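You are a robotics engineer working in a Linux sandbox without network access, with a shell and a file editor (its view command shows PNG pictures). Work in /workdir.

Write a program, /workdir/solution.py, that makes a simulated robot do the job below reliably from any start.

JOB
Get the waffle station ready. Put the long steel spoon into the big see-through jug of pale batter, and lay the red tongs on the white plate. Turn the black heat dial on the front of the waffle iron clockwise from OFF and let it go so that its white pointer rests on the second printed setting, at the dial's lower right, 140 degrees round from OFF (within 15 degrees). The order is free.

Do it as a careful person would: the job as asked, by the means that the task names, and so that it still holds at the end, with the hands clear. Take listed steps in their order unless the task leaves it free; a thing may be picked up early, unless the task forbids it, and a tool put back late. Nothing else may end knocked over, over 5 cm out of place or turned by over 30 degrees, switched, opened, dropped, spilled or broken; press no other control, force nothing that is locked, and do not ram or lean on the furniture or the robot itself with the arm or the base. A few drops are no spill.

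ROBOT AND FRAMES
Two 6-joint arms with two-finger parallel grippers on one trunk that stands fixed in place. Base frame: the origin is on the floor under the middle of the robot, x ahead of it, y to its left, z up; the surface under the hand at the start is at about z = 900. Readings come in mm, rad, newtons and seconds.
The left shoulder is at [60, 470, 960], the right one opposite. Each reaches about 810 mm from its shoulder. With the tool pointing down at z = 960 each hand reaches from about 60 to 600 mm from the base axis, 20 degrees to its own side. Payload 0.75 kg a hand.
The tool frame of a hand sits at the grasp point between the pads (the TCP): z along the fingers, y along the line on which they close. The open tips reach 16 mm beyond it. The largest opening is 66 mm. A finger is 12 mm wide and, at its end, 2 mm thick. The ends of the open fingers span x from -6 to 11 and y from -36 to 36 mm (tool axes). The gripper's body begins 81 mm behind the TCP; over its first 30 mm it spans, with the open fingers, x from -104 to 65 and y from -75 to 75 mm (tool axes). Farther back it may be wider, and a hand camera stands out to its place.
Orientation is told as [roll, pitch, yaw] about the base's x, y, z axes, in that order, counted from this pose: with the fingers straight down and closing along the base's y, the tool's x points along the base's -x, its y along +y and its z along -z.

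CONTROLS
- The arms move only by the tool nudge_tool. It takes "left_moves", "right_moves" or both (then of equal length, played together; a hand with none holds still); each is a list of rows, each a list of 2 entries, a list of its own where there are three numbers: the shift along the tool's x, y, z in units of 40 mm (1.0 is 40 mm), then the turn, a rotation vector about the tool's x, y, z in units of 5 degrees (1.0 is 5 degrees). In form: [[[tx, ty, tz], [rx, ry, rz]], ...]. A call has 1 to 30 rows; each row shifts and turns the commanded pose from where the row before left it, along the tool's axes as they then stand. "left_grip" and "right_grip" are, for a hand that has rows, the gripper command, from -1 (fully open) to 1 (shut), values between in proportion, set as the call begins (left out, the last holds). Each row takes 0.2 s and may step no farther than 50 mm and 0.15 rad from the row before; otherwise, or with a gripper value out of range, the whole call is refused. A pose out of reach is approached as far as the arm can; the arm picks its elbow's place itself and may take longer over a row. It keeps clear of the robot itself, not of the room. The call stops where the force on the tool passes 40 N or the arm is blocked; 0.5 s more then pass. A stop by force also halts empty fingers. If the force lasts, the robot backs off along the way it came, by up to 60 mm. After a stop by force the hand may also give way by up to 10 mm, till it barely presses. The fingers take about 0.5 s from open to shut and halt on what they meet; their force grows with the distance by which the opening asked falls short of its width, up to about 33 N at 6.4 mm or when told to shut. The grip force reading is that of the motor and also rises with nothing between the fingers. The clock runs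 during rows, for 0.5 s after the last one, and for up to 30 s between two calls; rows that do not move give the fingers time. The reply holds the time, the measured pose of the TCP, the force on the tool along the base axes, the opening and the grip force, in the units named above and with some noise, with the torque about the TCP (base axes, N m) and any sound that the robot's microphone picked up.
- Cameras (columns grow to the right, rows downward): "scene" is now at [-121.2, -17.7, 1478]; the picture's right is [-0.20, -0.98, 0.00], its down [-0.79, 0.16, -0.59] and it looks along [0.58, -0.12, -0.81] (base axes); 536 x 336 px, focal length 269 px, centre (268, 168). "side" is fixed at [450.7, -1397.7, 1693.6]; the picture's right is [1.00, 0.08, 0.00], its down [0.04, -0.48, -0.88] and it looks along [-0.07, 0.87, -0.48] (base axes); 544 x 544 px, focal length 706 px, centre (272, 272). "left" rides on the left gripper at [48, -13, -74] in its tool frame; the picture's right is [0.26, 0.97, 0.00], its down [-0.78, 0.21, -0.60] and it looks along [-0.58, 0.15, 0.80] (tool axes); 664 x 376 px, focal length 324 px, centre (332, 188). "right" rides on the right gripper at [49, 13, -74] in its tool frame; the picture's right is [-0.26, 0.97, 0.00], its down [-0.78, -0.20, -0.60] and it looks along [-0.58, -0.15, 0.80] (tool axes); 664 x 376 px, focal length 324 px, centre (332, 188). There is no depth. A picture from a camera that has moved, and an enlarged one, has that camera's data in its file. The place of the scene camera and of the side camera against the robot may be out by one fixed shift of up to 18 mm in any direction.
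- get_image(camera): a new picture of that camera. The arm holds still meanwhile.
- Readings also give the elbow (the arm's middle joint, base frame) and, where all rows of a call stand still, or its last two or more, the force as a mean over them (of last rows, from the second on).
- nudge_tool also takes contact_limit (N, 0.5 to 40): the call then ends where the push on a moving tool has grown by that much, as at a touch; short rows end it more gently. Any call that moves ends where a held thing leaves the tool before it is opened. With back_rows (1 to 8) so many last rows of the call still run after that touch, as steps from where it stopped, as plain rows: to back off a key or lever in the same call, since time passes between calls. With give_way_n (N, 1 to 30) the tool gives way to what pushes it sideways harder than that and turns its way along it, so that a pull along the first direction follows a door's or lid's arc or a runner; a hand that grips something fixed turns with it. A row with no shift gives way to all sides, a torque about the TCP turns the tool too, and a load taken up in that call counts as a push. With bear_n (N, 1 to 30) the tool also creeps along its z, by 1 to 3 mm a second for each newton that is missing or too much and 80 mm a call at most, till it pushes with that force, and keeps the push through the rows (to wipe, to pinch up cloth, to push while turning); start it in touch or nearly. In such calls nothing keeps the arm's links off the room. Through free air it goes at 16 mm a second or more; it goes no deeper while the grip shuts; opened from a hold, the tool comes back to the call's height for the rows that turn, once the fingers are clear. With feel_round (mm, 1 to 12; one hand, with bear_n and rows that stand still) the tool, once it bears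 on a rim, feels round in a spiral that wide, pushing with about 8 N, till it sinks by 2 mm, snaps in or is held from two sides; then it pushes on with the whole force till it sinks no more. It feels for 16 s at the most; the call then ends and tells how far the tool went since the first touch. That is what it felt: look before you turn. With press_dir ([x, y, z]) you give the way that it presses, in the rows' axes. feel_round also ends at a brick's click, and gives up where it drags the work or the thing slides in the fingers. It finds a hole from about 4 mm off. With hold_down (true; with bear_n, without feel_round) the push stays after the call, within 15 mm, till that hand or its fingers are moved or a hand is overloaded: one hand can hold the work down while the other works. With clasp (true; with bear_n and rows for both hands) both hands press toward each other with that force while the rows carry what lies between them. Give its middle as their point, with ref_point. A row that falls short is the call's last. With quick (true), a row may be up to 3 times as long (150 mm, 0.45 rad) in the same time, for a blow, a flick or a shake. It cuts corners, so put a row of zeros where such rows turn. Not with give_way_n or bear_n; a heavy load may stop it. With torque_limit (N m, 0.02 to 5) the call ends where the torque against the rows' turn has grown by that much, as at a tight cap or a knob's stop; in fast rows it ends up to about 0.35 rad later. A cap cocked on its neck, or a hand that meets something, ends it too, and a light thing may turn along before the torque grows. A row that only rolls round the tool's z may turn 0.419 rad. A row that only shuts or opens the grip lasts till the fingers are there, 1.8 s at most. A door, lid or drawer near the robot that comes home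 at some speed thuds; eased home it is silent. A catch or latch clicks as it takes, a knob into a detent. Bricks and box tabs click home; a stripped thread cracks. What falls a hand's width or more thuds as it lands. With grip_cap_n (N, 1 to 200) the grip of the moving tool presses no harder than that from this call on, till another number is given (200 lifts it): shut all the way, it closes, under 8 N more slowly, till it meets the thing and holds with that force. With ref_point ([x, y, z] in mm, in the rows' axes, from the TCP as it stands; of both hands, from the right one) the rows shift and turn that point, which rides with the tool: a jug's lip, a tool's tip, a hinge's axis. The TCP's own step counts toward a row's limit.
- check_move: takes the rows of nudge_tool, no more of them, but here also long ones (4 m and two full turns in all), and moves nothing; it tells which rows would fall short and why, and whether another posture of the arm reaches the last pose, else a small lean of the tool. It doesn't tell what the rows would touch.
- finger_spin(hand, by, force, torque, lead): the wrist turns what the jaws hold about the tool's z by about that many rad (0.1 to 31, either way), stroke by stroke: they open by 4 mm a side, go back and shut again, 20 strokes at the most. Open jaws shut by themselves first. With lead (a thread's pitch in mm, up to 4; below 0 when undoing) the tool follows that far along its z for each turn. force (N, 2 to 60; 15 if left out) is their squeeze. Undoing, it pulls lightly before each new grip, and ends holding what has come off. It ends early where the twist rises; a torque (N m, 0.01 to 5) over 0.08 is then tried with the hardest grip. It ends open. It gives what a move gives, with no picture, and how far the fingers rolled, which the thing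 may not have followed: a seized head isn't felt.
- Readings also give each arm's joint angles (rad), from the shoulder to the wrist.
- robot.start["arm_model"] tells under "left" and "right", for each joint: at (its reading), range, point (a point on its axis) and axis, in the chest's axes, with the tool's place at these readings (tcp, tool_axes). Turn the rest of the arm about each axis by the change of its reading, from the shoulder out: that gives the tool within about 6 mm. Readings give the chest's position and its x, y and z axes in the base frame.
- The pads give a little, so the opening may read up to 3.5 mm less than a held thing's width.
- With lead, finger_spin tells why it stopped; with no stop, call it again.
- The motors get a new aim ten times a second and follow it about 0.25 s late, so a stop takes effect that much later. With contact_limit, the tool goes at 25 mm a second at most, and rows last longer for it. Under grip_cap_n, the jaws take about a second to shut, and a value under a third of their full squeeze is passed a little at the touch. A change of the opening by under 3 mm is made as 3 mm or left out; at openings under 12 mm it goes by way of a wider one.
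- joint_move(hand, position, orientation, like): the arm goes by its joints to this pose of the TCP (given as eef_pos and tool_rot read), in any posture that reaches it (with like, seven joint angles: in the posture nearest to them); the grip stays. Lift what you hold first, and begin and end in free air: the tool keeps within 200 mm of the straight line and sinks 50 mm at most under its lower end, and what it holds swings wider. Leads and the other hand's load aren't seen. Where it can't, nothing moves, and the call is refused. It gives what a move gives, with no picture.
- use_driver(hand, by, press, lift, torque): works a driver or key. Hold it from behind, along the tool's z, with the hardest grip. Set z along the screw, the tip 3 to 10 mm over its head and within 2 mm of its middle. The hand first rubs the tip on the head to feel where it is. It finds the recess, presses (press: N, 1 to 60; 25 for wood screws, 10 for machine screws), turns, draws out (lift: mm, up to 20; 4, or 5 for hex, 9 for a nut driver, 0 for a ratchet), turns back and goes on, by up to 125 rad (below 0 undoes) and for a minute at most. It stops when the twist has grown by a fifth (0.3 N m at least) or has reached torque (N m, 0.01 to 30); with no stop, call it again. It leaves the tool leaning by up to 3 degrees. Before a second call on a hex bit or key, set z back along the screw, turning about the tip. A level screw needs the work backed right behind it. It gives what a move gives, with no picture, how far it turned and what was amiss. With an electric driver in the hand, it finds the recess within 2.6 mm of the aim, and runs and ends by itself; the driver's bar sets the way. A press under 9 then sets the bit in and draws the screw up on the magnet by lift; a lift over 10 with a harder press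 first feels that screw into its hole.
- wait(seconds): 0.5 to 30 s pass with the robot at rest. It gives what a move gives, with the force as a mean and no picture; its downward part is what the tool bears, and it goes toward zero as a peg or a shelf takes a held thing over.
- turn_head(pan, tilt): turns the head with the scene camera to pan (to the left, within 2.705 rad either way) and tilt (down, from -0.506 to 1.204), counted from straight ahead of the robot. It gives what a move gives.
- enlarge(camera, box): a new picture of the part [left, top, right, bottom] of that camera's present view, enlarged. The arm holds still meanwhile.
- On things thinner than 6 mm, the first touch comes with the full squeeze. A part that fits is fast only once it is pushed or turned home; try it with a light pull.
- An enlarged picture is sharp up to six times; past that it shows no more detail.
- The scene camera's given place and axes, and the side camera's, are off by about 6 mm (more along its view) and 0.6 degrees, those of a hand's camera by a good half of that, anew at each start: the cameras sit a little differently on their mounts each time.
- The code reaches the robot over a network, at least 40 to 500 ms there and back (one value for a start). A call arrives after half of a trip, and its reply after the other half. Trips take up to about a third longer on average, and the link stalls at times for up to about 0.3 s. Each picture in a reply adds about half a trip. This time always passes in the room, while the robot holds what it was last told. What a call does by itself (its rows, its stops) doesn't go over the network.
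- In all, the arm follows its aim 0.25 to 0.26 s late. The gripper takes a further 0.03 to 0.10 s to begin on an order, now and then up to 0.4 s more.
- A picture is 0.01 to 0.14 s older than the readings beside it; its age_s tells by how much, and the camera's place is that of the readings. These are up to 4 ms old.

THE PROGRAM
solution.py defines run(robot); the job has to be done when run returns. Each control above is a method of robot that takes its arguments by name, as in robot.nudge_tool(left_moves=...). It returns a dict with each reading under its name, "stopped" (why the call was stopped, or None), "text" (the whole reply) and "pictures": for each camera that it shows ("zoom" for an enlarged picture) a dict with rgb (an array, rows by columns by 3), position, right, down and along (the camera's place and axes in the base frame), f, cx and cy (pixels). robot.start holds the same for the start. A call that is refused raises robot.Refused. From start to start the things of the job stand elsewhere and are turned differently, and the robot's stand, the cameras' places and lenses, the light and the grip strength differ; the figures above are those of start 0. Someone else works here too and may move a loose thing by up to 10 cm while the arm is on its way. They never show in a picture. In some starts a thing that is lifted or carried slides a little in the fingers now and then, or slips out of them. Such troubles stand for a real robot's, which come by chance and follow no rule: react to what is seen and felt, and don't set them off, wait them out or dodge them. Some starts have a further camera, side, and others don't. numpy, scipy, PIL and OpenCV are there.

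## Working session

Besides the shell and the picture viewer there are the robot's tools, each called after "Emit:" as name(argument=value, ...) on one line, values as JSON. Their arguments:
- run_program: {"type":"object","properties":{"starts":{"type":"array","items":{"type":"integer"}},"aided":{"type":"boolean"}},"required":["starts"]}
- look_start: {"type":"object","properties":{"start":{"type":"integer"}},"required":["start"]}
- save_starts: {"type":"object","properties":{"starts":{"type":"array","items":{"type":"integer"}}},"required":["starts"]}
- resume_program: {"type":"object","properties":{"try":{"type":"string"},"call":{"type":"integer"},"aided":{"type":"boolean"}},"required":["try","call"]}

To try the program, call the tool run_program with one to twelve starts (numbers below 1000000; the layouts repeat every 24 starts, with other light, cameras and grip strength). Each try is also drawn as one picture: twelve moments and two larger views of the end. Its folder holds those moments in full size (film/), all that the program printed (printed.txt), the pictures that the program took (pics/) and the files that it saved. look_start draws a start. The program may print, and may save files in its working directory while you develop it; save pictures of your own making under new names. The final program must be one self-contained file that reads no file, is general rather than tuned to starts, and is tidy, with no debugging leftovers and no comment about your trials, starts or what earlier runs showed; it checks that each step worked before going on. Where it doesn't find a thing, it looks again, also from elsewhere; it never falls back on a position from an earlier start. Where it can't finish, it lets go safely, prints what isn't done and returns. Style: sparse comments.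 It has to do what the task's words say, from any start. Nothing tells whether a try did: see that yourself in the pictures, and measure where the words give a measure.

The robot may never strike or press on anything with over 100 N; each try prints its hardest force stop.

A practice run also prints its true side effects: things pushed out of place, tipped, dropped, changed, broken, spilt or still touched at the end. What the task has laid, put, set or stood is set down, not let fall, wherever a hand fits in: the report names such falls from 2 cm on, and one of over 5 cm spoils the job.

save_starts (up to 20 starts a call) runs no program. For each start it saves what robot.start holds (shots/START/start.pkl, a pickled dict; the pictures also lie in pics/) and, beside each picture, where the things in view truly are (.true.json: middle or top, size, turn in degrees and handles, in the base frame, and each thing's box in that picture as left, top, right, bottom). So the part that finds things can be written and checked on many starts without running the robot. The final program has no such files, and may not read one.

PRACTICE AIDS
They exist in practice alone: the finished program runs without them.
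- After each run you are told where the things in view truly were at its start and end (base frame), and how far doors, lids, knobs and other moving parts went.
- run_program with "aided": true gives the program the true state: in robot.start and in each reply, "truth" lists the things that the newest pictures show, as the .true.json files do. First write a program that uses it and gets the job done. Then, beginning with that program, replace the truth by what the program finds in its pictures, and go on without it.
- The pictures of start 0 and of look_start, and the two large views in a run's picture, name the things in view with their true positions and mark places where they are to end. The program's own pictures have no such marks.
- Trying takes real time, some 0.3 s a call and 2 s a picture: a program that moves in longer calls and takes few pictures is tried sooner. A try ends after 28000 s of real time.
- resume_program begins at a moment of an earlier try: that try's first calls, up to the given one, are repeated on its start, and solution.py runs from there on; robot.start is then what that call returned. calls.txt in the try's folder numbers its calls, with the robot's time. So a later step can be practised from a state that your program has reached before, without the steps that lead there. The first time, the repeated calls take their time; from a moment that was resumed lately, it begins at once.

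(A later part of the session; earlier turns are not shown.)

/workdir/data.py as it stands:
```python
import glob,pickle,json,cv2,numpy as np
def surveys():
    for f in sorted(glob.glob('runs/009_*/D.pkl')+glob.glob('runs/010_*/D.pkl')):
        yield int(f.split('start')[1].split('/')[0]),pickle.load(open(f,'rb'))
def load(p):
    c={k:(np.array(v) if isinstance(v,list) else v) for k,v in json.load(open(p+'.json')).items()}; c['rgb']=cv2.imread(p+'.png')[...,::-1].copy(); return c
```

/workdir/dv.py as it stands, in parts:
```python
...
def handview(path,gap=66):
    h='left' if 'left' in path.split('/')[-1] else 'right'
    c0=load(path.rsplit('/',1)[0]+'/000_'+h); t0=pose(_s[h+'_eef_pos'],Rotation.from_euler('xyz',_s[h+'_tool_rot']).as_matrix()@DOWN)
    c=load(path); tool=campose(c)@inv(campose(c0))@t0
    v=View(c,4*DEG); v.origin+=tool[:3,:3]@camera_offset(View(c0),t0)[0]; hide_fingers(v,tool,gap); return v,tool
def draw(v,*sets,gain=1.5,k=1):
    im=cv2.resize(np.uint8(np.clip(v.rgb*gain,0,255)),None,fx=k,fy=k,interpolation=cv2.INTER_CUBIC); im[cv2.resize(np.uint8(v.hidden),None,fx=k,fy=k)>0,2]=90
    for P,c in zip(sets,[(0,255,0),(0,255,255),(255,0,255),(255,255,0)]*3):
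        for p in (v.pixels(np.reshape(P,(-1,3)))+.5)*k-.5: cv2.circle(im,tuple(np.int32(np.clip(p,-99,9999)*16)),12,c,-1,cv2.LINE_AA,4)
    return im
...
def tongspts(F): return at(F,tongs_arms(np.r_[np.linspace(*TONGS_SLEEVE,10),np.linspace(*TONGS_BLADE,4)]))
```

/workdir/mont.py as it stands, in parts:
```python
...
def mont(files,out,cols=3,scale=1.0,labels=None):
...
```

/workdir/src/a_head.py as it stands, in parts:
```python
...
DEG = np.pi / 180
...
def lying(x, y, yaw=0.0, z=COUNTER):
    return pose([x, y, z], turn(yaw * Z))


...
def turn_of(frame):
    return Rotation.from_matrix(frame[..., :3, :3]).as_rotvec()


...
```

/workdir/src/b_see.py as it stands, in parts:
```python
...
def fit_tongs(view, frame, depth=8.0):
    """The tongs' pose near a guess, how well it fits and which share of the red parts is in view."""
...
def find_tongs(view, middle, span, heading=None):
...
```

Emit:
run_program(starts=[1202,1226,1250,1232,1221,1233,1215,1213])

```text
start 1202: the program ran to its end; ended at 249 s after 143 calls; force stops 0; side effects: none; picture: runs/036_start1202/film.png
truly, at the start (base frame, mm): spoon middle [500.0, 376.0, 909.0], turned 83.0 degrees; batter jug middle [630.0, 392.0, 973.0], turned -162.0 degrees; tongs middle [457.0, 38.0, 915.0], turned -69.0 degrees; side plate middle [369.0, -269.0, 910.0], turned 57.0 degrees; waffle heat dial middle [582.0, 81.0, 964.0], turned to 0.0 degrees (shut 0.0, open 210.0)
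truly, at the end (base frame, mm): spoon middle [675.0, 389.0, 995.0], turned 171.0 degrees; batter jug middle [630.0, 392.0, 973.0], turned -162.0 degrees; tongs middle [378.0, -276.0, 932.0], turned -105.0 degrees; side plate middle [369.0, -269.0, 910.0], turned 57.0 degrees; waffle heat dial middle [582.0, 81.0, 964.0], turned to 140.5 degrees (shut 0.0, open 210.0)
truly, parts that move: waffle heat dial turns from 0 (shut) to 210 (open) degrees: 0 at the start, 0 to 140.5 on the way, 140.5 at the end; top counter unit drawer slides from 0 (shut) to 475 (open) mm: 0 at the start, 0 to 0 on the way, 0 at the end; waffle iron lid turns from 0 (shut) to 86 (open) degrees: -0 at the start, -0 to -0 on the way, -0 at the end; second counter unit drawer slides from 0 (shut) to 475 (open) mm: 0 at the start, 0 to 0 on the way, 0 at the end; third counter unit drawer slides from 0 (shut) to 475 (open) mm: 0 at the start, 0 to 0 on the way, 0 at the end; blender speed dial turns from 0 (shut) to 120 (open) degrees: 0 at the start, 0 to 0 on the way, 0 at the end; blender hood turns from 0 (shut) to 98 (open) degrees: -0 at the start, -0 to -0 on the way, -0 at the end; frothing disc turns from 0 (shut) to 360 (open) degrees: 0 at the start, 0 to 0 on the way, 0 at the end
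                                                                                                                                                                                                                                                                                                                                                                                                                                                                                                                                                                                                                                                                                                                                                                                                                                                                                                                                                                                                                                                                                                                                                                                                                                                                                                                                                                                                                                                                                                                                                                                                                                                                                                                                                                                                                                                                                                                                                                                                                                                                                                                                                                                                                                                                                                                                                                                                                                                                                                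                                                                                                  .

start 1226: the program ran to its end; ended at 288 s after 161 calls; force stops 0; side effects: none; picture: runs/036_start1226/film.png
truly, at the start (base frame, mm): spoon middle [500.0, 376.0, 909.0], turned 83.0 degrees; batter jug middle [630.0, 392.0, 973.0], turned -162.0 degrees; tongs middle [457.0, 38.0, 915.0], turned -69.0 degrees; side plate middle [369.0, -269.0, 910.0], turned 57.0 degrees; waffle heat dial middle [582.0, 81.0, 964.0], turned to 0.0 degrees (shut 0.0, open 210.0)
truly, at the end (base frame, mm): spoon middle [676.0, 386.0, 995.0], turned 159.0 degrees; batter jug middle [631.0, 391.0, 973.0], turned -162.0 degrees; tongs middle [372.0, -274.0, 932.0], turned -119.0 degrees; side plate middle [369.0, -269.0, 910.0], turned 57.0 degrees; waffle heat dial middle [582.0, 81.0, 964.0], turned to 139.5 degrees (shut 0.0, open 210.0)
truly, parts that move: waffle heat dial turns from 0 (shut) to 210 (open) degrees: 0 at the start, 0 to 139.7 on the way, 139.5 at the end; top counter unit drawer slides from 0 (shut) to 475 (open) mm: 0 at the start, 0 to 0 on the way, 0 at the end; waffle iron lid turns from 0 (shut) to 86 (open) degrees: -0 at the start, -0 to -0 on the way, -0 at the end; second counter unit drawer slides from 0 (shut) to 475 (open) mm: 0 at the start, 0 to 0 on the way, 0 at the end; third counter unit drawer slides from 0 (shut) to 475 (open) mm: 0 at the start, 0 to 0 on the way, 0 at the end; blender speed dial turns from 0 (shut) to 120 (open) degrees: 0 at the start, 0 to 0 on the way, 0 at the end; frothing disc turns from 0 (shut) to 360 (open) degrees: 0 at the start, 0 to 0 on the way, 0 at the end
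                                                                                                                                                                                                                                                                                                                                                                                                                                                                                                                                                                                                                                                                                                                                                                                                                                                                                                                                                                                                                                                                                                                                                                                                                                                                                                                                                                                                                                                                                                                                                                                                                                                                                                                                                                                                                                                                                                                                                                                                                                                                                                                                                                                                                                                                                                                                                                                                                                                                                                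                                                                                                  .

start 1250: the program ran to its end; ended at 248 s after 130 calls; force stops 0; side effects: none; picture: runs/036_start1250/film.png
truly, at the start (base frame, mm): spoon middle [500.0, 376.0, 909.0], turned 83.0 degrees; batter jug middle [630.0, 392.0, 973.0], turned -162.0 degrees; tongs middle [457.0, 38.0, 915.0], turned -69.0 degrees; side plate middle [369.0, -269.0, 910.0], turned 57.0 degrees; waffle heat dial middle [582.0, 81.0, 964.0], turned to 0.0 degrees (shut 0.0, open 210.0)
truly, at the end (base frame, mm): spoon middle [670.0, 389.0, 993.0], turned 164.0 degrees; batter jug middle [630.0, 392.0, 973.0], turned -162.0 degrees; tongs middle [377.0, -273.0, 932.0], turned -119.0 degrees; side plate middle [369.0, -269.0, 910.0], turned 57.0 degrees; waffle heat dial middle [582.0, 81.0, 964.0], turned to 137.3 degrees (shut 0.0, open 210.0)
truly, parts that move: waffle heat dial turns from 0 (shut) to 210 (open) degrees: 0 at the start, 0 to 139.3 on the way, 137.3 at the end; top counter unit drawer slides from 0 (shut) to 475 (open) mm: 0 at the start, 0 to 0 on the way, 0 at the end; waffle iron lid turns from 0 (shut) to 86 (open) degrees: -0 at the start, -0 to -0 on the way, -0 at the end; second counter unit drawer slides from 0 (shut) to 475 (open) mm: 0 at the start, 0 to 0 on the way, 0 at the end; third counter unit drawer slides from 0 (shut) to 475 (open) mm: 0 at the start, 0 to 0 on the way, 0 at the end; blender speed dial turns from 0 (shut) to 120 (open) degrees: 0 at the start, 0 to 0 on the way, 0 at the end; blender hood turns from 0 (shut) to 98 (open) degrees: -0 at the start, -0 to -0 on the way, -0 at the end;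 frothing disc turns from 0 (shut) to 360 (open) degrees: 0 at the start, 0 to 0 on the way, 0 at the end
                                                                                                                                                                                                                                                                                                                                                                                                                                                                                                                                                                                                                                                                                                                                                                                                                                                                                                                                                                                                                                                                                                                                                                                                                                                                                                                                                                                                                                                                                                                                                                                                                                                                                                                                                                                                                                                                                                                                                                                                                                                                                                                                                                                                                                                                                                                                                                                      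                                                                                                                                                                                                            .

start 1232: the program ran to its end; ended at 318 s after 157 calls; force stops 0; side effects: none; picture: runs/036_start1232/film.png
truly, at the start (base frame, mm): spoon middle [326.0, 217.0, 909.0], turned 89.0 degrees; batter jug middle [593.0, 244.0, 973.0], turned -175.0 degrees; tongs middle [363.0, -196.0, 915.0], turned -124.0 degrees; side plate middle [362.0, -484.0, 910.0], turned -22.0 degrees; waffle heat dial middle [582.0, -19.0, 964.0], turned to 0.0 degrees (shut 0.0, open 210.0)
truly, at the end (base frame, mm): spoon middle [632.0, 232.0, 993.0], turned 154.0 degrees; batter jug middle [593.0, 244.0, 973.0], turned -175.0 degrees; tongs middle [389.0, -476.0, 932.0], turned -118.0 degrees; side plate middle [362.0, -484.0, 910.0], turned -23.0 degrees; waffle heat dial middle [582.0, -19.0, 964.0], turned to 136.6 degrees (shut 0.0, open 210.0)
truly, parts that move: waffle heat dial turns from 0 (shut) to 210 (open) degrees: 0 at the start, 0 to 139.2 on the way, 136.6 at the end; top counter unit drawer slides from 0 (shut) to 475 (open) mm: 0 at the start, 0 to 0 on the way, 0 at the end; second counter unit drawer slides from 0 (shut) to 475 (open) mm: 0 at the start, 0 to 0 on the way, 0 at the end; waffle iron lid turns from 0 (shut) to 86 (open) degrees: -0 at the start, -0 to -0 on the way, -0 at the end; blender speed dial turns from 0 (shut) to 120 (open) degrees: 0 at the start, 0 to 0 on the way, 0 at the end
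                                                                                                                                                                                                                                                                                                                                                                                                                                                                                                                                                                                                                                                                                                                                                                                                                                                                                                                                                                                                                                                                                                                                                                                                                                                                                                                                                                                                                                                                                                                                                                                                                                                                                                                                                                                                                                                                                                                                                                                                                                                                                                                                                                                                                                                                                                                                                                                                                                                                                                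                                                                                                  .

start 1221: the program ran to its end; ended at 324 s after 173 calls; force stops 0; side effects: none; picture: runs/036_start1221/film.png
truly, at the start (base frame, mm): spoon middle [347.0, 205.0, 909.0], turned 4.0 degrees; batter jug middle [571.0, 325.0, 973.0], turned 6.0 degrees; tongs middle [390.0, -94.0, 915.0], turned 0.0 degrees; side plate middle [409.0, -321.0, 910.0], turned -83.0 degrees; waffle heat dial middle [582.0, -19.0, 964.0], turned to 0.0 degrees (shut 0.0, open 210.0)
truly, at the end (base frame, mm): spoon middle [575.0, 308.0, 991.0], turned 160.0 degrees; batter jug middle [574.0, 321.0, 973.0], turned 7.0 degrees; tongs middle [416.0, -313.0, 932.0], turned -119.0 degrees; side plate middle [409.0, -321.0, 910.0], turned -83.0 degrees; waffle heat dial middle [582.0, -19.0, 964.0], turned to 140.6 degrees (shut 0.0, open 210.0)
truly, parts that move: waffle heat dial turns from 0 (shut) to 210 (open) degrees: 0 at the start, 0 to 140.6 on the way, 140.6 at the end; top counter unit drawer slides from 0 (shut) to 475 (open) mm: 0 at the start, 0 to 0 on the way, 0 at the end; second counter unit drawer slides from 0 (shut) to 475 (open) mm: 0 at the start, 0 to 0 on the way, 0 at the end; waffle iron lid turns from 0 (shut) to 86 (open) degrees: -0 at the start, -0 to -0 on the way, -0 at the end; blender speed dial turns from 0 (shut) to 120 (open) degrees: 0 at the start, 0 to 0 on the way, 0 at the end; right counter cupboard door turns from 0 (shut) to 108 (open) degrees: 0 at the start, 0 to 0 on the way, 0 at the end
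                                                                                                                                                                                                                                                                                                                                                                                                                                                                                                                                                                                                                                                                                                                                                                                                                                                                                                                                                                                                                                                                                                                                                                                                                                                                                                                                                                                                                                                                                                                                                                                                                                                                                                                                                                                                                                                                                                                                                                                                                                                                                                                                                                                                                                                                                                                                                                                                                                                                                                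                                                                                                  .

start 1233: the program ran to its end; ended at 232 s after 118 calls; force stops 0; side effects: none; picture: runs/036_start1233/film.png
truly, at the start (base frame, mm): spoon middle [296.0, 382.0, 909.0], turned 71.0 degrees; batter jug middle [526.0, 519.0, 973.0], turned 95.0 degrees; tongs middle [362.0, 78.0, 915.0], turned 114.0 degrees; side plate middle [326.0, -302.0, 910.0], turned 61.0 degrees; waffle heat dial middle [532.0, 81.0, 964.0], turned to 0.0 degrees (shut 0.0, open 210.0)
truly, at the end (base frame, mm): spoon middle [543.0, 498.0, 989.0], turned -158.0 degrees; batter jug middle [527.0, 519.0, 973.0], turned 96.0 degrees; tongs middle [312.0, -293.0, 932.0], turned 60.0 degrees; side plate middle [326.0, -302.0, 910.0], turned 62.0 degrees; waffle heat dial middle [532.0, 81.0, 964.0], turned to 139.9 degrees (shut 0.0, open 210.0)
truly, parts that move: waffle heat dial turns from 0 (shut) to 210 (open) degrees: 0 at the start, 0 to 140.2 on the way, 139.9 at the end; top counter unit drawer slides from 0 (shut) to 475 (open) mm: 0 at the start, 0 to 0 on the way, 0 at the end; waffle iron lid turns from 0 (shut) to 86 (open) degrees: -0 at the start, -0 to -0 on the way, -0 at the end; second counter unit drawer slides from 0 (shut) to 475 (open) mm: 0 at the start, 0 to 0 on the way, 0 at the end; blender speed dial turns from 0 (shut) to 120 (open) degrees: 0 at the start, 0 to 0 on the way, 0 at the end; pulse key slides from 0 (shut) to 2 (open) mm: -0 at the start, -0 to -0 on the way, -0 at the end; frothing disc turns from 0 (shut) to 360 (open) degrees: 0 at the start, 0 to 0 on the way, 0 at the end; blender hood turns from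 0 (shut) to 98 (open) degrees: -0 at the start, -0 to -0 on the way, -0 at the end
                                                                                                                                                                                                                                                                                                                                                                                                                                                                                                                                                                                                                                                                                                                                                                                                                                                                                                                                                                                                                                                                                                                                                                                                                                                                                                                                                                                                                                                                                                                                                                                                                                                                                                                                                                                                                                                                                                                                                                                                                                                                                                                                                                                                                                                                                                                                                                                                            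                                                                                                                                                                                      .

start 1215: the program ran to its end; ended at 236 s after 143 calls; force stops 0; side effects: none; picture: runs/036_start1215/film.png
truly, at the start (base frame, mm): spoon middle [398.0, 242.0, 909.0], turned 167.0 degrees; batter jug middle [501.0, 421.0, 973.0], turned 101.0 degrees; tongs middle [368.0, 35.0, 915.0], turned 38.0 degrees; side plate middle [338.0, -261.0, 910.0], turned -1.0 degrees; waffle heat dial middle [532.0, 31.0, 964.0], turned to 0.0 degrees (shut 0.0, open 210.0); blender speed dial middle [650.0, 721.0, 1066.0], turned to 0.0 degrees (shut 0.0, open 120.0)
truly, at the end (base frame, mm): spoon middle [524.0, 395.0, 992.0], turned 165.0 degrees; batter jug middle [501.0, 421.0, 973.0], turned 101.0 degrees; tongs middle [332.0, -263.0, 932.0], turned 60.0 degrees; side plate middle [338.0, -261.0, 910.0], turned -1.0 degrees; waffle heat dial middle [532.0, 31.0, 964.0], turned to 138.8 degrees (shut 0.0, open 210.0)
truly, parts that move: waffle heat dial turns from 0 (shut) to 210 (open) degrees: 0 at the start, 0 to 140.2 on the way, 138.8 at the end; blender speed dial turns from 0 (shut) to 120 (open) degrees: 0 at the start, 0 to 0 on the way, 0 at the end; top counter unit drawer slides from 0 (shut) to 475 (open) mm: 0 at the start, 0 to 0 on the way, 0 at the end; second counter unit drawer slides from 0 (shut) to 475 (open) mm: 0 at the start, 0 to 0 on the way, 0 at the end; waffle iron lid turns from 0 (shut) to 86 (open) degrees: -0 at the start, -0 to -0 on the way, -0 at the end; pulse key slides from 0 (shut) to 2 (open) mm: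 -0 at the start, -0 to -0 on the way, -0 at the end; frothing disc turns from 0 (shut) to 360 (open) degrees: 0 at the start, 0 to 0 on the way, 0 at the end; blender hood turns from 0 (shut) to 98 (open) degrees: -0 at the start, -0 to -0 on the way, -0 at the end
                                                                                                                                                                                                                                                                                                                                                                                                                                                                                                                                                                                                                                                                                                                                                                                                                                                                                                                                                                                                                                                                                                                                                                                                                                                                                                                                                                                                                                                                                                                                                                                                                                                                                                                                                                                                                                                                                                                                                                                                                                                                                                                                                                                                                     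                                                                                                                                                                                                                                                                                                                                                                             .

start 1213: the program ran to its end; ended at 166 s after 109 calls; force stops 0; side effects: none; picture: runs/036_start1213/film.png
truly, at the start (base frame, mm): spoon middle [326.0, 206.0, 909.0], turned 46.0 degrees; batter jug middle [554.0, 292.0, 973.0], turned -28.0 degrees; tongs middle [335.0, -37.0, 915.0], turned 25.0 degrees; side plate middle [341.0, -320.0, 910.0], turned -67.0 degrees; waffle heat dial middle [532.0, 31.0, 964.0], turned to 0.0 degrees (shut 0.0, open 210.0); blender speed dial middle [650.0, 721.0, 1066.0], turned to 0.0 degrees (shut 0.0, open 120.0)
truly, at the end (base frame, mm): spoon middle [562.0, 298.0, 992.0], turned 167.0 degrees; batter jug middle [553.0, 294.0, 973.0], turned -30.0 degrees; tongs middle [326.0, -300.0, 932.0], turned 56.0 degrees; side plate middle [341.0, -320.0, 910.0], turned -67.0 degrees; waffle heat dial middle [532.0, 31.0, 964.0], turned to 139.0 degrees (shut 0.0, open 210.0)
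truly, parts that move: waffle heat dial turns from 0 (shut) to 210 (open) degrees: 0 at the start, 0 to 139 on the way, 139 at the end; blender speed dial turns from 0 (shut) to 120 (open) degrees: 0 at the start, 0 to 0 on the way, 0 at the end; top counter unit drawer slides from 0 (shut) to 475 (open) mm: 0 at the start, 0 to 0 on the way, 0 at the end; second counter unit drawer slides from 0 (shut) to 475 (open) mm: 0 at the start, 0 to 0 on the way, 0 at the end; waffle iron lid turns from 0 (shut) to 86 (open) degrees: -0 at the start, -0 to -0 on the way, -0 at the end; third counter unit drawer slides from 0 (shut) to 475 (open) mm: 0 at the start, 0 to 0 on the way, 0 at the end
                                                                                                                                                                                                                                                                                                                                                                                                                                                                                                                                                                                                                                                                                                                                                                                                                                                                                                                                                                                                                                                                                                                                                                                                                                                                                                                                                                                                                                                                                                                                                                                                                                                                                                                                                                     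                                                                                                                                                                                                                                                                                                                                                                                                                                                                                                                                                                                                                                                                                                                                                                                                                             .
```

```bash
cd /workdir && cat sum.sh; bash sum.sh "Trouble|Not done|stopped|heard|Error|plan |swing" 036
```

```text
cd /workdir; p=${2:-$(ls runs | tail -1 | cut -c1-3)}
for d in runs/${p}_*; do echo -n "== ${d#runs/}: "; grep -v '^[. ]*$' $d/printed.txt | grep -E "${1:-Trouble|Not done|touch|turn err|on fin|sight|stopped|heard|Error|near}" | sed -e 's/  */ /g' -e 's/\[ /[/g' -e 's/ \]/]/g' -e 's/sight \([a-z]* [0-9.]*\) .*/\1/' -e 's/near \[[^]]*\]\[[^]]*\] \([0-9.]*\).*/n \1/' -e 's/\(plan.*\) \[.*/\1/' -e 's/touch \[[^ ]* [^ ]* \([^]]*\)\]/T\1/' -e 's/\(spot\|stays\) \([a-z]*\) \[[^]]*\] \([-0-9.]*\).*/\2 \3/' | cut -c1-170 | tr '\n' ';'; echo; done
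== 036_start1202:  plan tongs right 19 -0.05 -0.05; plan tongs left 12 0.76 0.82;Trouble: the tongs cannot be seen under the hand; plan tongs right 19 0.07 0.07; plan tongs left 24 0.78 0.80; plan tongs right 7 0.80 0.90; swing 0.00 0.48 0.48; plan spoon left 1 0.82 0.98; swing 4.00 0.51 0.51;
== 036_start1213:  plan tongs right 0 0.93 1.00; swing 0.00 0.49 0.49; plan spoon left 1 0.93 0.99; swing -2.00 0.52 0.52;
== 036_start1215:  plan tongs right 12 0.72 0.80; swing -4.00 0.45 0.45; plan spoon left 1 -0.38 -0.38; plan spoon left 4 0.83 0.83; plan spoon left 1 0.91 0.99; swing 4.00 0.52 0.52;
== 036_start1221:  plan tongs right 0 0.90 1.00;Trouble: the tongs cannot be seen under the hand; plan tongs right 12 -1.12 -1.12; plan tongs left 24 0.79 0.80;Trouble: the tongs cannot be seen under the hand; plan tongs right 12 -1.12 -1.12; plan tongs left 24 0.68 0.68;Trouble: the tongs cannot be seen under the hand; plan spoon left 1 0.92 0.99; swing -8.00 0.47 0.43; plan tongs right 12 -1.12 -1.12; plan tongs left 54 0.60 0.60;Trouble: the hand's camera does not find the tongs; plan tongs right 12 -1.12 -1.12; plan tongs left 84 0.57 0.57; plan tongs right 1 0.96 1.00; swing -2.00 0.48 0.48;
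== 036_start1226:  plan tongs right 19 -0.16 -0.16; plan tongs left 12 0.76 0.90; plan tongs right 7 0.83 0.90; swing 0.00 0.48 0.48; plan spoon left 1 0.82 0.84; #114 t205.0 l 30 {} [414.8 404.1 1194.8] F [2. -2. 2.] gap 0.00 25.90 stopped in row 17 (left hand): the held thing left the tool; the comma heard: thud, thud;Trouble: the spoon slipped out of the fingers; plan spoon left 1 0.67 0.87; swing 0.00 0.49 0.49;
== 036_start1232:  plan tongs right 1 0.93 1.00; swing -2.00 0.48 0.48; #88 t169.3 r 4 {} [546.1 -12.1 978.6] F [-6. -8. -0.] gap 0.00 25.90 stopped in row 4 (right hand): the held thing left the tool; the comma ;Trouble: the right arm was stopped: stopped in row 4 (right hand): the held thing left the tool; the commanded pose is now the measured one; plan spoon left 1 0.82 0.99; swing 4.00 0.50 0.50;
== 036_start1233:  plan tongs right 24 -0.20 -0.20; plan tongs left 1 0.86 1.00;Trouble: the tongs cannot be seen under the hand; plan tongs right 12 0.72 0.72; swing 0.00 0.49 0.49; plan spoon left 1 0.93 0.99; swing 4.00 0.52 0.52;
== 036_start1250:  plan tongs right 19 -0.16 -0.16; plan tongs left 12 0.75 0.90; plan tongs right 7 0.83 0.90; swing 0.00 0.49 0.49; plan spoon left 1 0.82 0.83; swing 4.00 0.47 0.47;
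```

```bash
cd /workdir && grep -v '^[. ]*$' runs/036_start1221/printed.txt | grep -E "tongs|near|Trouble" | cut -c1-200 | head -50; ls runs/036_start1221/pics | grep -E "left.png|right.png" | tr '\n' ' '; echo; grep -v '^[. ]*$' runs/036_start1226/printed.txt | grep -B28 -A16 "spoon slipped" | cut -c1-200
```

```text
 spot tongs [ 378.  -102.5  900. ] 0.92 [ 391.6 -105.1  887.8][ 0.   0.  -0.9]
 plan tongs right 0 0.90 1.00 [ 394.6 -310.8  914. ][ 0.  0. 30.]
 sight tongs 0.93 [ 376.8 -106.5  894.6][0.  0.  0.8] [-4.4 -3.5 -5.4]
 near [384.8 -96.5 894.6][0.  0.  1.1] 0.19 0.65
Trouble: the tongs cannot be seen under the hand
 spot tongs [ 381.2 -102.9  900. ] 0.48 [415.1 -58.2 877.3][  0.    0.  -50.2]
 spot tongs [420.9 -27.3 900. ] 0.98 [441.2 -28.7 878.4][  0.    0.  -38.1]
 plan tongs right 12 -1.12 -1.12 [ 394.6 -310.9  914. ][  0.   0. -45.]
 plan tongs left 24 0.79 0.80 [339.7   0.  900. ][ -0.  -0. -90.]
 sight tongs 0.67 [371.4 -44.6 890. ][  0.    0.  -45.8] [-49.8 -16.9 -10. ]
 near [366.9 -38.6 890. ][  0.    0.  -44.3] 0.54 0.54
Trouble: the tongs cannot be seen under the hand
 spot tongs [421.2 -27.7 900. ] 0.98 [441.7 -28.6 877.6][  0.    0.  -38.1]
 plan tongs right 12 -1.12 -1.12 [ 394.6 -310.9  914. ][  0.   0. -45.]
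 plan tongs left 24 0.68 0.68 [339.7 -50.  900. ][ -0.  -0. -90.]
 sight tongs 0.67 [368.6 -42.2 891.4][  0.   0. -46.] [-52.4 -14.7  -8.6]
 near [356.6 -30.2 891.4][  0.    0.  -44.4] 0.54 0.50
Trouble: the tongs cannot be seen under the hand
 spot tongs [421.  -27.5 900. ] 0.98 [440.2 -28.3 879.1][  0.    0.  -38.1]
 spot tongs [420.9 -27.3 900. ] 0.98 [440.5 -28.7 879.1][  0.    0.  -38.1]
 near [340.3 192.1 901. ][0.  0.  8.4] 0.84 0.63
 spot tongs [421.3 -27.7 900. ] 0.98 [441.7 -28.5 877.6][  0.    0.  -38.1]
 plan tongs right 12 -1.12 -1.12 [ 394.5 -310.8  914. ][  -0.   -0. -120.]
 plan tongs left 54 0.60 0.60 [339.7 -50.  900. ][ -0.  -0. -90.]
 sight tongs 0.58 [373.2 -48.7 876.8][  0.    0.  -45.8] [-47.9 -21.2 -23.2]
Trouble: the hand's camera does not find the tongs
 spot tongs [421.1 -27.5 900. ] 0.98 [442.1 -28.9 877.6][  0.    0.  -38.1]
 plan tongs right 12 -1.12 -1.12 [ 394.5 -310.9  914. ][  -0.   -0. -120.]
 plan tongs left 84 0.57 0.57 [339.8 -50.  900. ][ -0.  -0. -90.]
 sight tongs 0.85 [437.2 -44.2 882.2][  0.    0.  -33.4] [ 15.7 -16.4 -17.8]
 near [422.2 -34.7 882.2][  0.    0.  -33.1] 0.77 0.65
 spot tongs [339.8 -50.  900. ] 0.98 [341.4 -60.8 875.9][ -0.  -0. -96.]
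 plan tongs right 1 0.96 1.00 [ 394.6 -310.8  914. ][  -0.   -0. -120.]
 sight tongs 0.97 [320.8 -59.9 907.7][ -0.   -0.  -95.7] [-2.5 -1.6  7.7]
 near [324.3 -72.4 907.7][ -0.  -0. -96.] 1.00 0.56
 spot tongs [ 394.6 -310.8  914. ] 0.98 [ 410.  -309.6  892.9][  -0.    -0.  -118.4]
000_left.png 000_right.png 018_right.png 020_right.png 032_left.png 034_left.png 044_left.png 046_left.png 056_left.png 059_left.png 063_left.png 065_left.png 087_left.png 092_left.png 095_left.png 130_left.png 138_left.png 140_left.png 166_right.png 168_right.png 181_right.png 
 shaft 0.23
 spot tongs [ 344.2 -260.5  914. ] 0.96 [ 361.7 -270.5  891.8][  -0.    -0.  -118.4]
 spot spoon [491.2 383.7 900. ] 0.92 [478.7 375.5 912.1][ 0.   0.  82.6]
 plan spoon left 1 0.82 0.84 [666.4 398.1 992.7][-102.2    8.9  138. ]
  travel left 80.71 [[618.0, 407.0, 1169.0]]
     #98 t169.4 l 28 {} [ 616.5  401.9 1166.8] F [-15.   2.  -5.] gap 66.00 0.10  
 sight jug 0.74 [644.3 396.9 907. ][0. 0. 0.] [ 6.4 -6.2  7. ]
 stays jug [637.9 403.1 900. ] 0.83 [630.3 398.7 905.1][0. 0. 0.]
 shaft 0.16
  travel left 22.04 [[499.0, 373.0, 1143.0], [499.0, 373.0, 1054.0]]
     #101 t177.1 l 30 {} [ 555.8  373.  1119.6] F [-20.   8. -11.] gap 66.00 0.20  
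     #102 t181.2 l 17 {} [ 498.5  372.1 1048.6] F [ 21. -10.   4.] gap 66.00 0.00  
 sight spoon 0.90 [495.9 368.7 899. ][ 0.   0.  83.7] [  4.8 -14.7  -1. ]
     #104 t184.1 l 9 {} [491.9 333.2 950. ] F [ 1. -1.  5.] gap 66.00 0.00  
   reach err [-0.1 -0.5  0.2] [-0.3 -0.3 -0.1]
 near [500.9 374.2 899. ][ 0.   0.  80.4] 0.90 0.63
     #106 t187.3 l 2 {'_grip': 0.03} [490.8 332.7 947. ] F [-8.  6. -0.] gap 33.00 0.00  
     #107 t188.4 l 2 {} [494.  338.5 931. ] F [ 7. -5.  4.] gap 33.00 0.00  
   reach err [-0.9 -0.8 -0.8] [ 0.1  0.  -0.2]
     #108 t189.9 l 4 {'ear_n': 5.0} [495.3 339.1 924.7] F [ 1. -2.  6.] gap 33.00 0.10  
     #109 t191.3 l 4 {'ear_n': 5.0} [494.9 339.5 913.7] F [ 1. -2.  6.] gap 33.00 0.10  
     #110 t192.8 l 4 {'ear_n': 5.0} [495.8 339.3 910.2] F [ 7. -8. 16.] gap 33.70 1.70  
     #111 t194.3 l 4 {'ear_n': 5.0} [495.6 339.3 910.3] F [-2. -1.  8.] gap 33.30 1.40  
   touch [ 0.7 -0.  -3.5]
     #112 t197.4 l 6 {'cap_n': 22.0, '_grip': 1.0} [494.1 339.4 910.1] F [ 3. -3. 10.] gap 8.50 20.60  
     #113 t200.3 l 11 {} [496.5 338.3 984. ] F [ 3. -1. -9.] gap 8.50 20.90  
  travel left 32.76 [[359.0, 417.0, 1201.0], [554.0, 407.0, 1279.0], [626.0, 400.0, 1209.0]]
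     #114 t205.0 l 30 {} [ 414.8  404.1 1194.8] F [ 2. -2.  2.] gap 0.00 25.90 stopped in row 17 (left hand): the held thing left the tool; the comma  heard: thud, thud
Trouble: the spoon slipped out of the fingers
  travel left 180.99 [[240.0, 560.0, 1170.0]]
     #115 t208.4 l 13 {} [ 240.2  560.  1172.3] F [10.  3.  9.] gap 0.00 25.90  
     #116 t209.9 l 2 {'_grip': -1.0} [ 239.5  560.  1172.2] F [10.  4.  8.] gap 66.00 0.10  
 spot dial [575.3  86.2 964. ] 1.00 [580.4  86.9 960.1][ 0.7  0.1 -0.1]
pointer 137.25 [-0.6  0.2] 1.10
 spot plate [ 352.8 -259.8  900. ] 0.89 [ 355.1 -261.4  897. ][0. 0. 0.]
 spot jug [638.1 402.9 900. ] 0.82 [631.1 399.3 904.6][0. 0. 0.]
 shaft 0.26
 spot tongs [ 343.8 -260.2  914. ] 0.96 [ 361.3 -270.3  892.5][  -0.    -0.  -118.4]
 spot spoon [491.2 383.4 900. ] 0.35 [502.4 357.9 887.6][  -0.    -0.  -130.8]
 spot spoon [398.4 269.8 900. ] 0.97 [387.6 264.2 913. ][ 0.   0.  34.8]
 plan spoon left 1 0.67 0.87 [666.5 398.  992.7][-102.2    8.9  138. ]
  travel left 80.48 [[618.0, 407.0, 1169.0]]
     #126 t222.9 l 28 {} [ 616.9  407.9 1172.8] F [-14.   2.  -6.] gap 66.00 0.00  
 sight jug 0.73 [644.8 397.2 908. ][0. 0. 0.] [ 6.8 -5.8  8. ]
 stays jug [638.1 403.  900. ] 0.84 [628.2 397.8 906.3][0. 0. 0.]
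```

```bash
cd /workdir && cat > t36.py <<'E'
from dv import *
d='runs/036_start1221/pics/'
known=lying(421,-27.5,-38.1*DEG); fs=[]
for n in ('032_left','034_left','044_left','130_left','138_left','140_left'):
    v,tool=handview(d+n)
    F,q=find_tongs(v,known[:3,3],60,-38.1*DEG)
    print(n,F[:3,3].round(),turn_of(F)[2]/DEG,q, fit_tongs(v,known))
    im=draw(v,tongspts(F),tongspts(known)); cv2.imwrite(f'/tmp/{n}.png',im[...,::-1]); fs.append(f'/tmp/{n}.png')
mont('v/a.png',2,1,fs)
E
cat mont.py | head -20; python3 t36.py 2>&1 | cut -c1-150 | grep -v '^  '
```

```text
import sys,numpy as np
from PIL import Image,ImageDraw
def mont(files,out,cols=3,scale=1.0,labels=None):
    ims=[(Image.open(f).convert('RGB') if isinstance(f,str) else Image.fromarray(f)) for f in files]
    w=max(i.width for i in ims);h=max(i.height for i in ims)
    w=int(w*scale);h=int(h*scale)
    rows=(len(ims)+cols-1)//cols
    M=Image.new('RGB',(w*cols,h*rows))
    for k,i in enumerate(ims):
        i=i.resize((int(i.width*scale),int(i.height*scale)),Image.LANCZOS)
        ImageDraw.Draw(i).text((3,3),str(labels[k]) if labels else (files[k][-28:] if isinstance(files[k],str) else str(k)),fill=(0,255,255))
        M.paste(i,((k%cols)*w,(k//cols)*h))
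    M.save(out)
if __name__=='__main__':
    mont(sys.argv[4:],sys.argv[1],int(sys.argv[2]),float(sys.argv[3]))
032_left [372. -46. 889.] -45.537499999999994 0.6666666666666666 (array([[  0.8,   0.6,   0. , 428.2],
034_left [421. -39. 909.] -32.4125 0.9090909090909091 (array([[  0.8,   0.5,   0. , 416.1],
044_left [380. -53. 883.] -45.6625 0.7083333333333334 (array([[  0.8,   0.6,   0. , 425.9],
130_left [369. -47. 883.] -45.475 0.5833333333333334 (array([[  0.8,   0.6,   0. , 425. ],
138_left [366. -37. 887.] -46.47499999999999 0.75 (array([[  0.8,   0.6,   0. , 436.3],
140_left [362. -40. 895.] -44.912499999999994 0.5 (array([[  0.8,   0.6,   0. , 417.6],
Traceback (most recent call last):
IsADirectoryError: [Errno 21] Is a directory: 'v'
```

View /workdir/v/a.png

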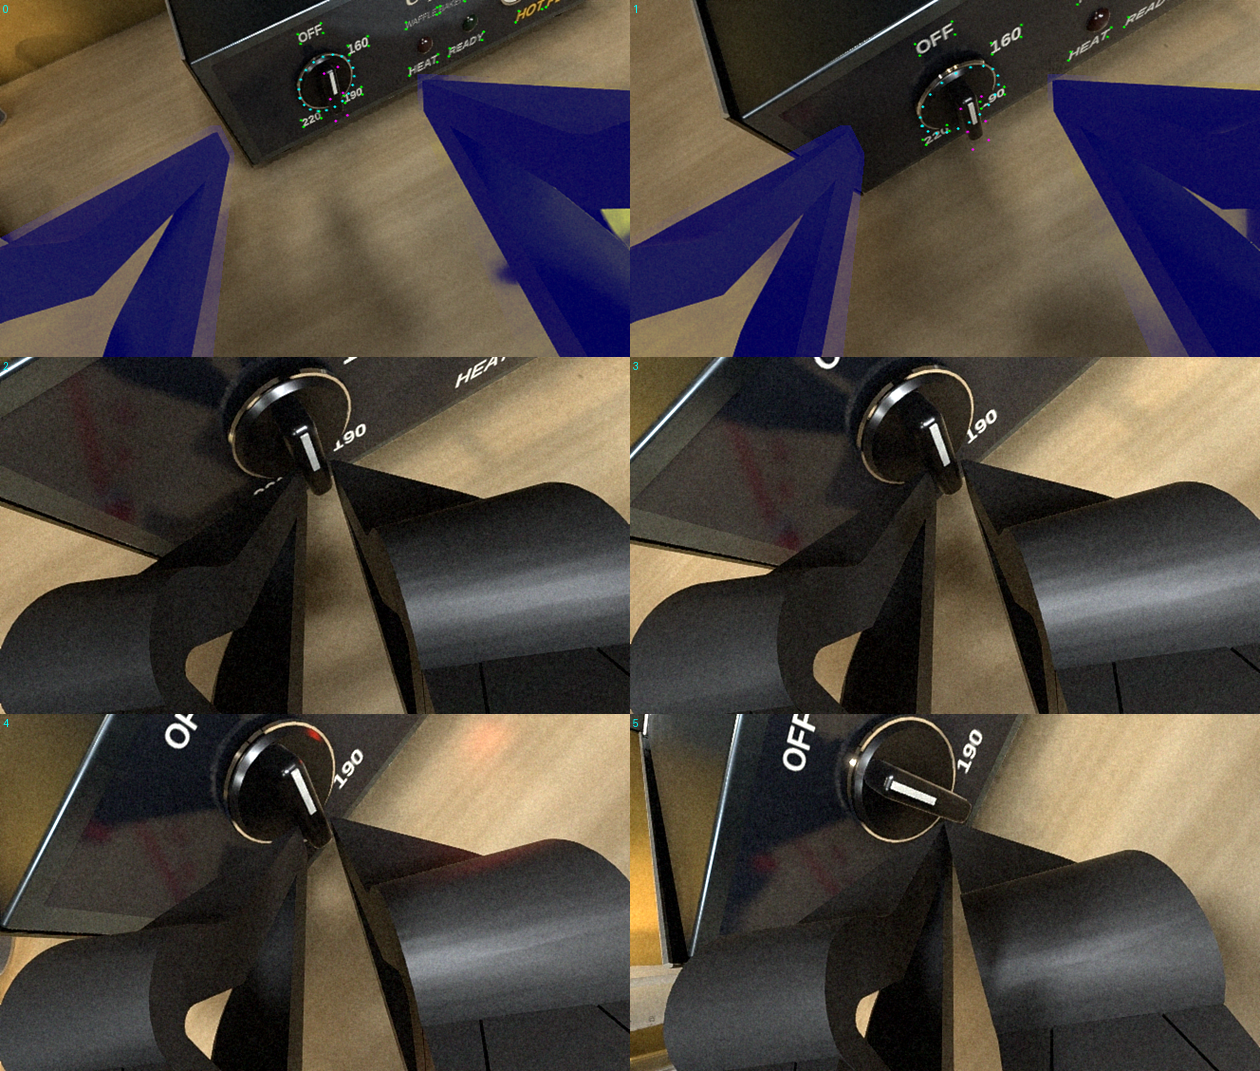

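```bash
cd /workdir && sed -i "s/mont('v\/a.png',2,1,fs)/mont(fs,'v\/a.png',2,1)/; s/fit_tongs(v,known))/fit_tongs(v,known)[1:],fit_tongs(v,known)[0][:3,3])/" t36.py && python3 t36.py 2>&1 | cut -c1-190
```

```text
032_left [372. -46. 889.] -45.537499999999994 0.6666666666666666 (np.float64(0.8717948717948718), np.float64(0.8125)) [428.2 -41.4 881.1]
034_left [421. -39. 909.] -32.4125 0.9090909090909091 (np.float64(0.8666666666666666), np.float64(0.625)) [416.1 -35.  905.2]
044_left [380. -53. 883.] -45.6625 0.7083333333333334 (np.float64(0.8974358974358974), np.float64(0.8125)) [425.9 -40.6 881.4]
130_left [369. -47. 883.] -45.475 0.5833333333333334 (np.float64(0.8), np.float64(0.7291666666666666)) [425.  -40.1 880.9]
138_left [366. -37. 887.] -46.47499999999999 0.75 (np.float64(0.8541666666666666), np.float64(1.0)) [436.3 -45.  883. ]
140_left [362. -40. 895.] -44.912499999999994 0.5 (np.float64(0.7575757575757577), np.float64(0.6875)) [417.6 -36.3 907.2]
```

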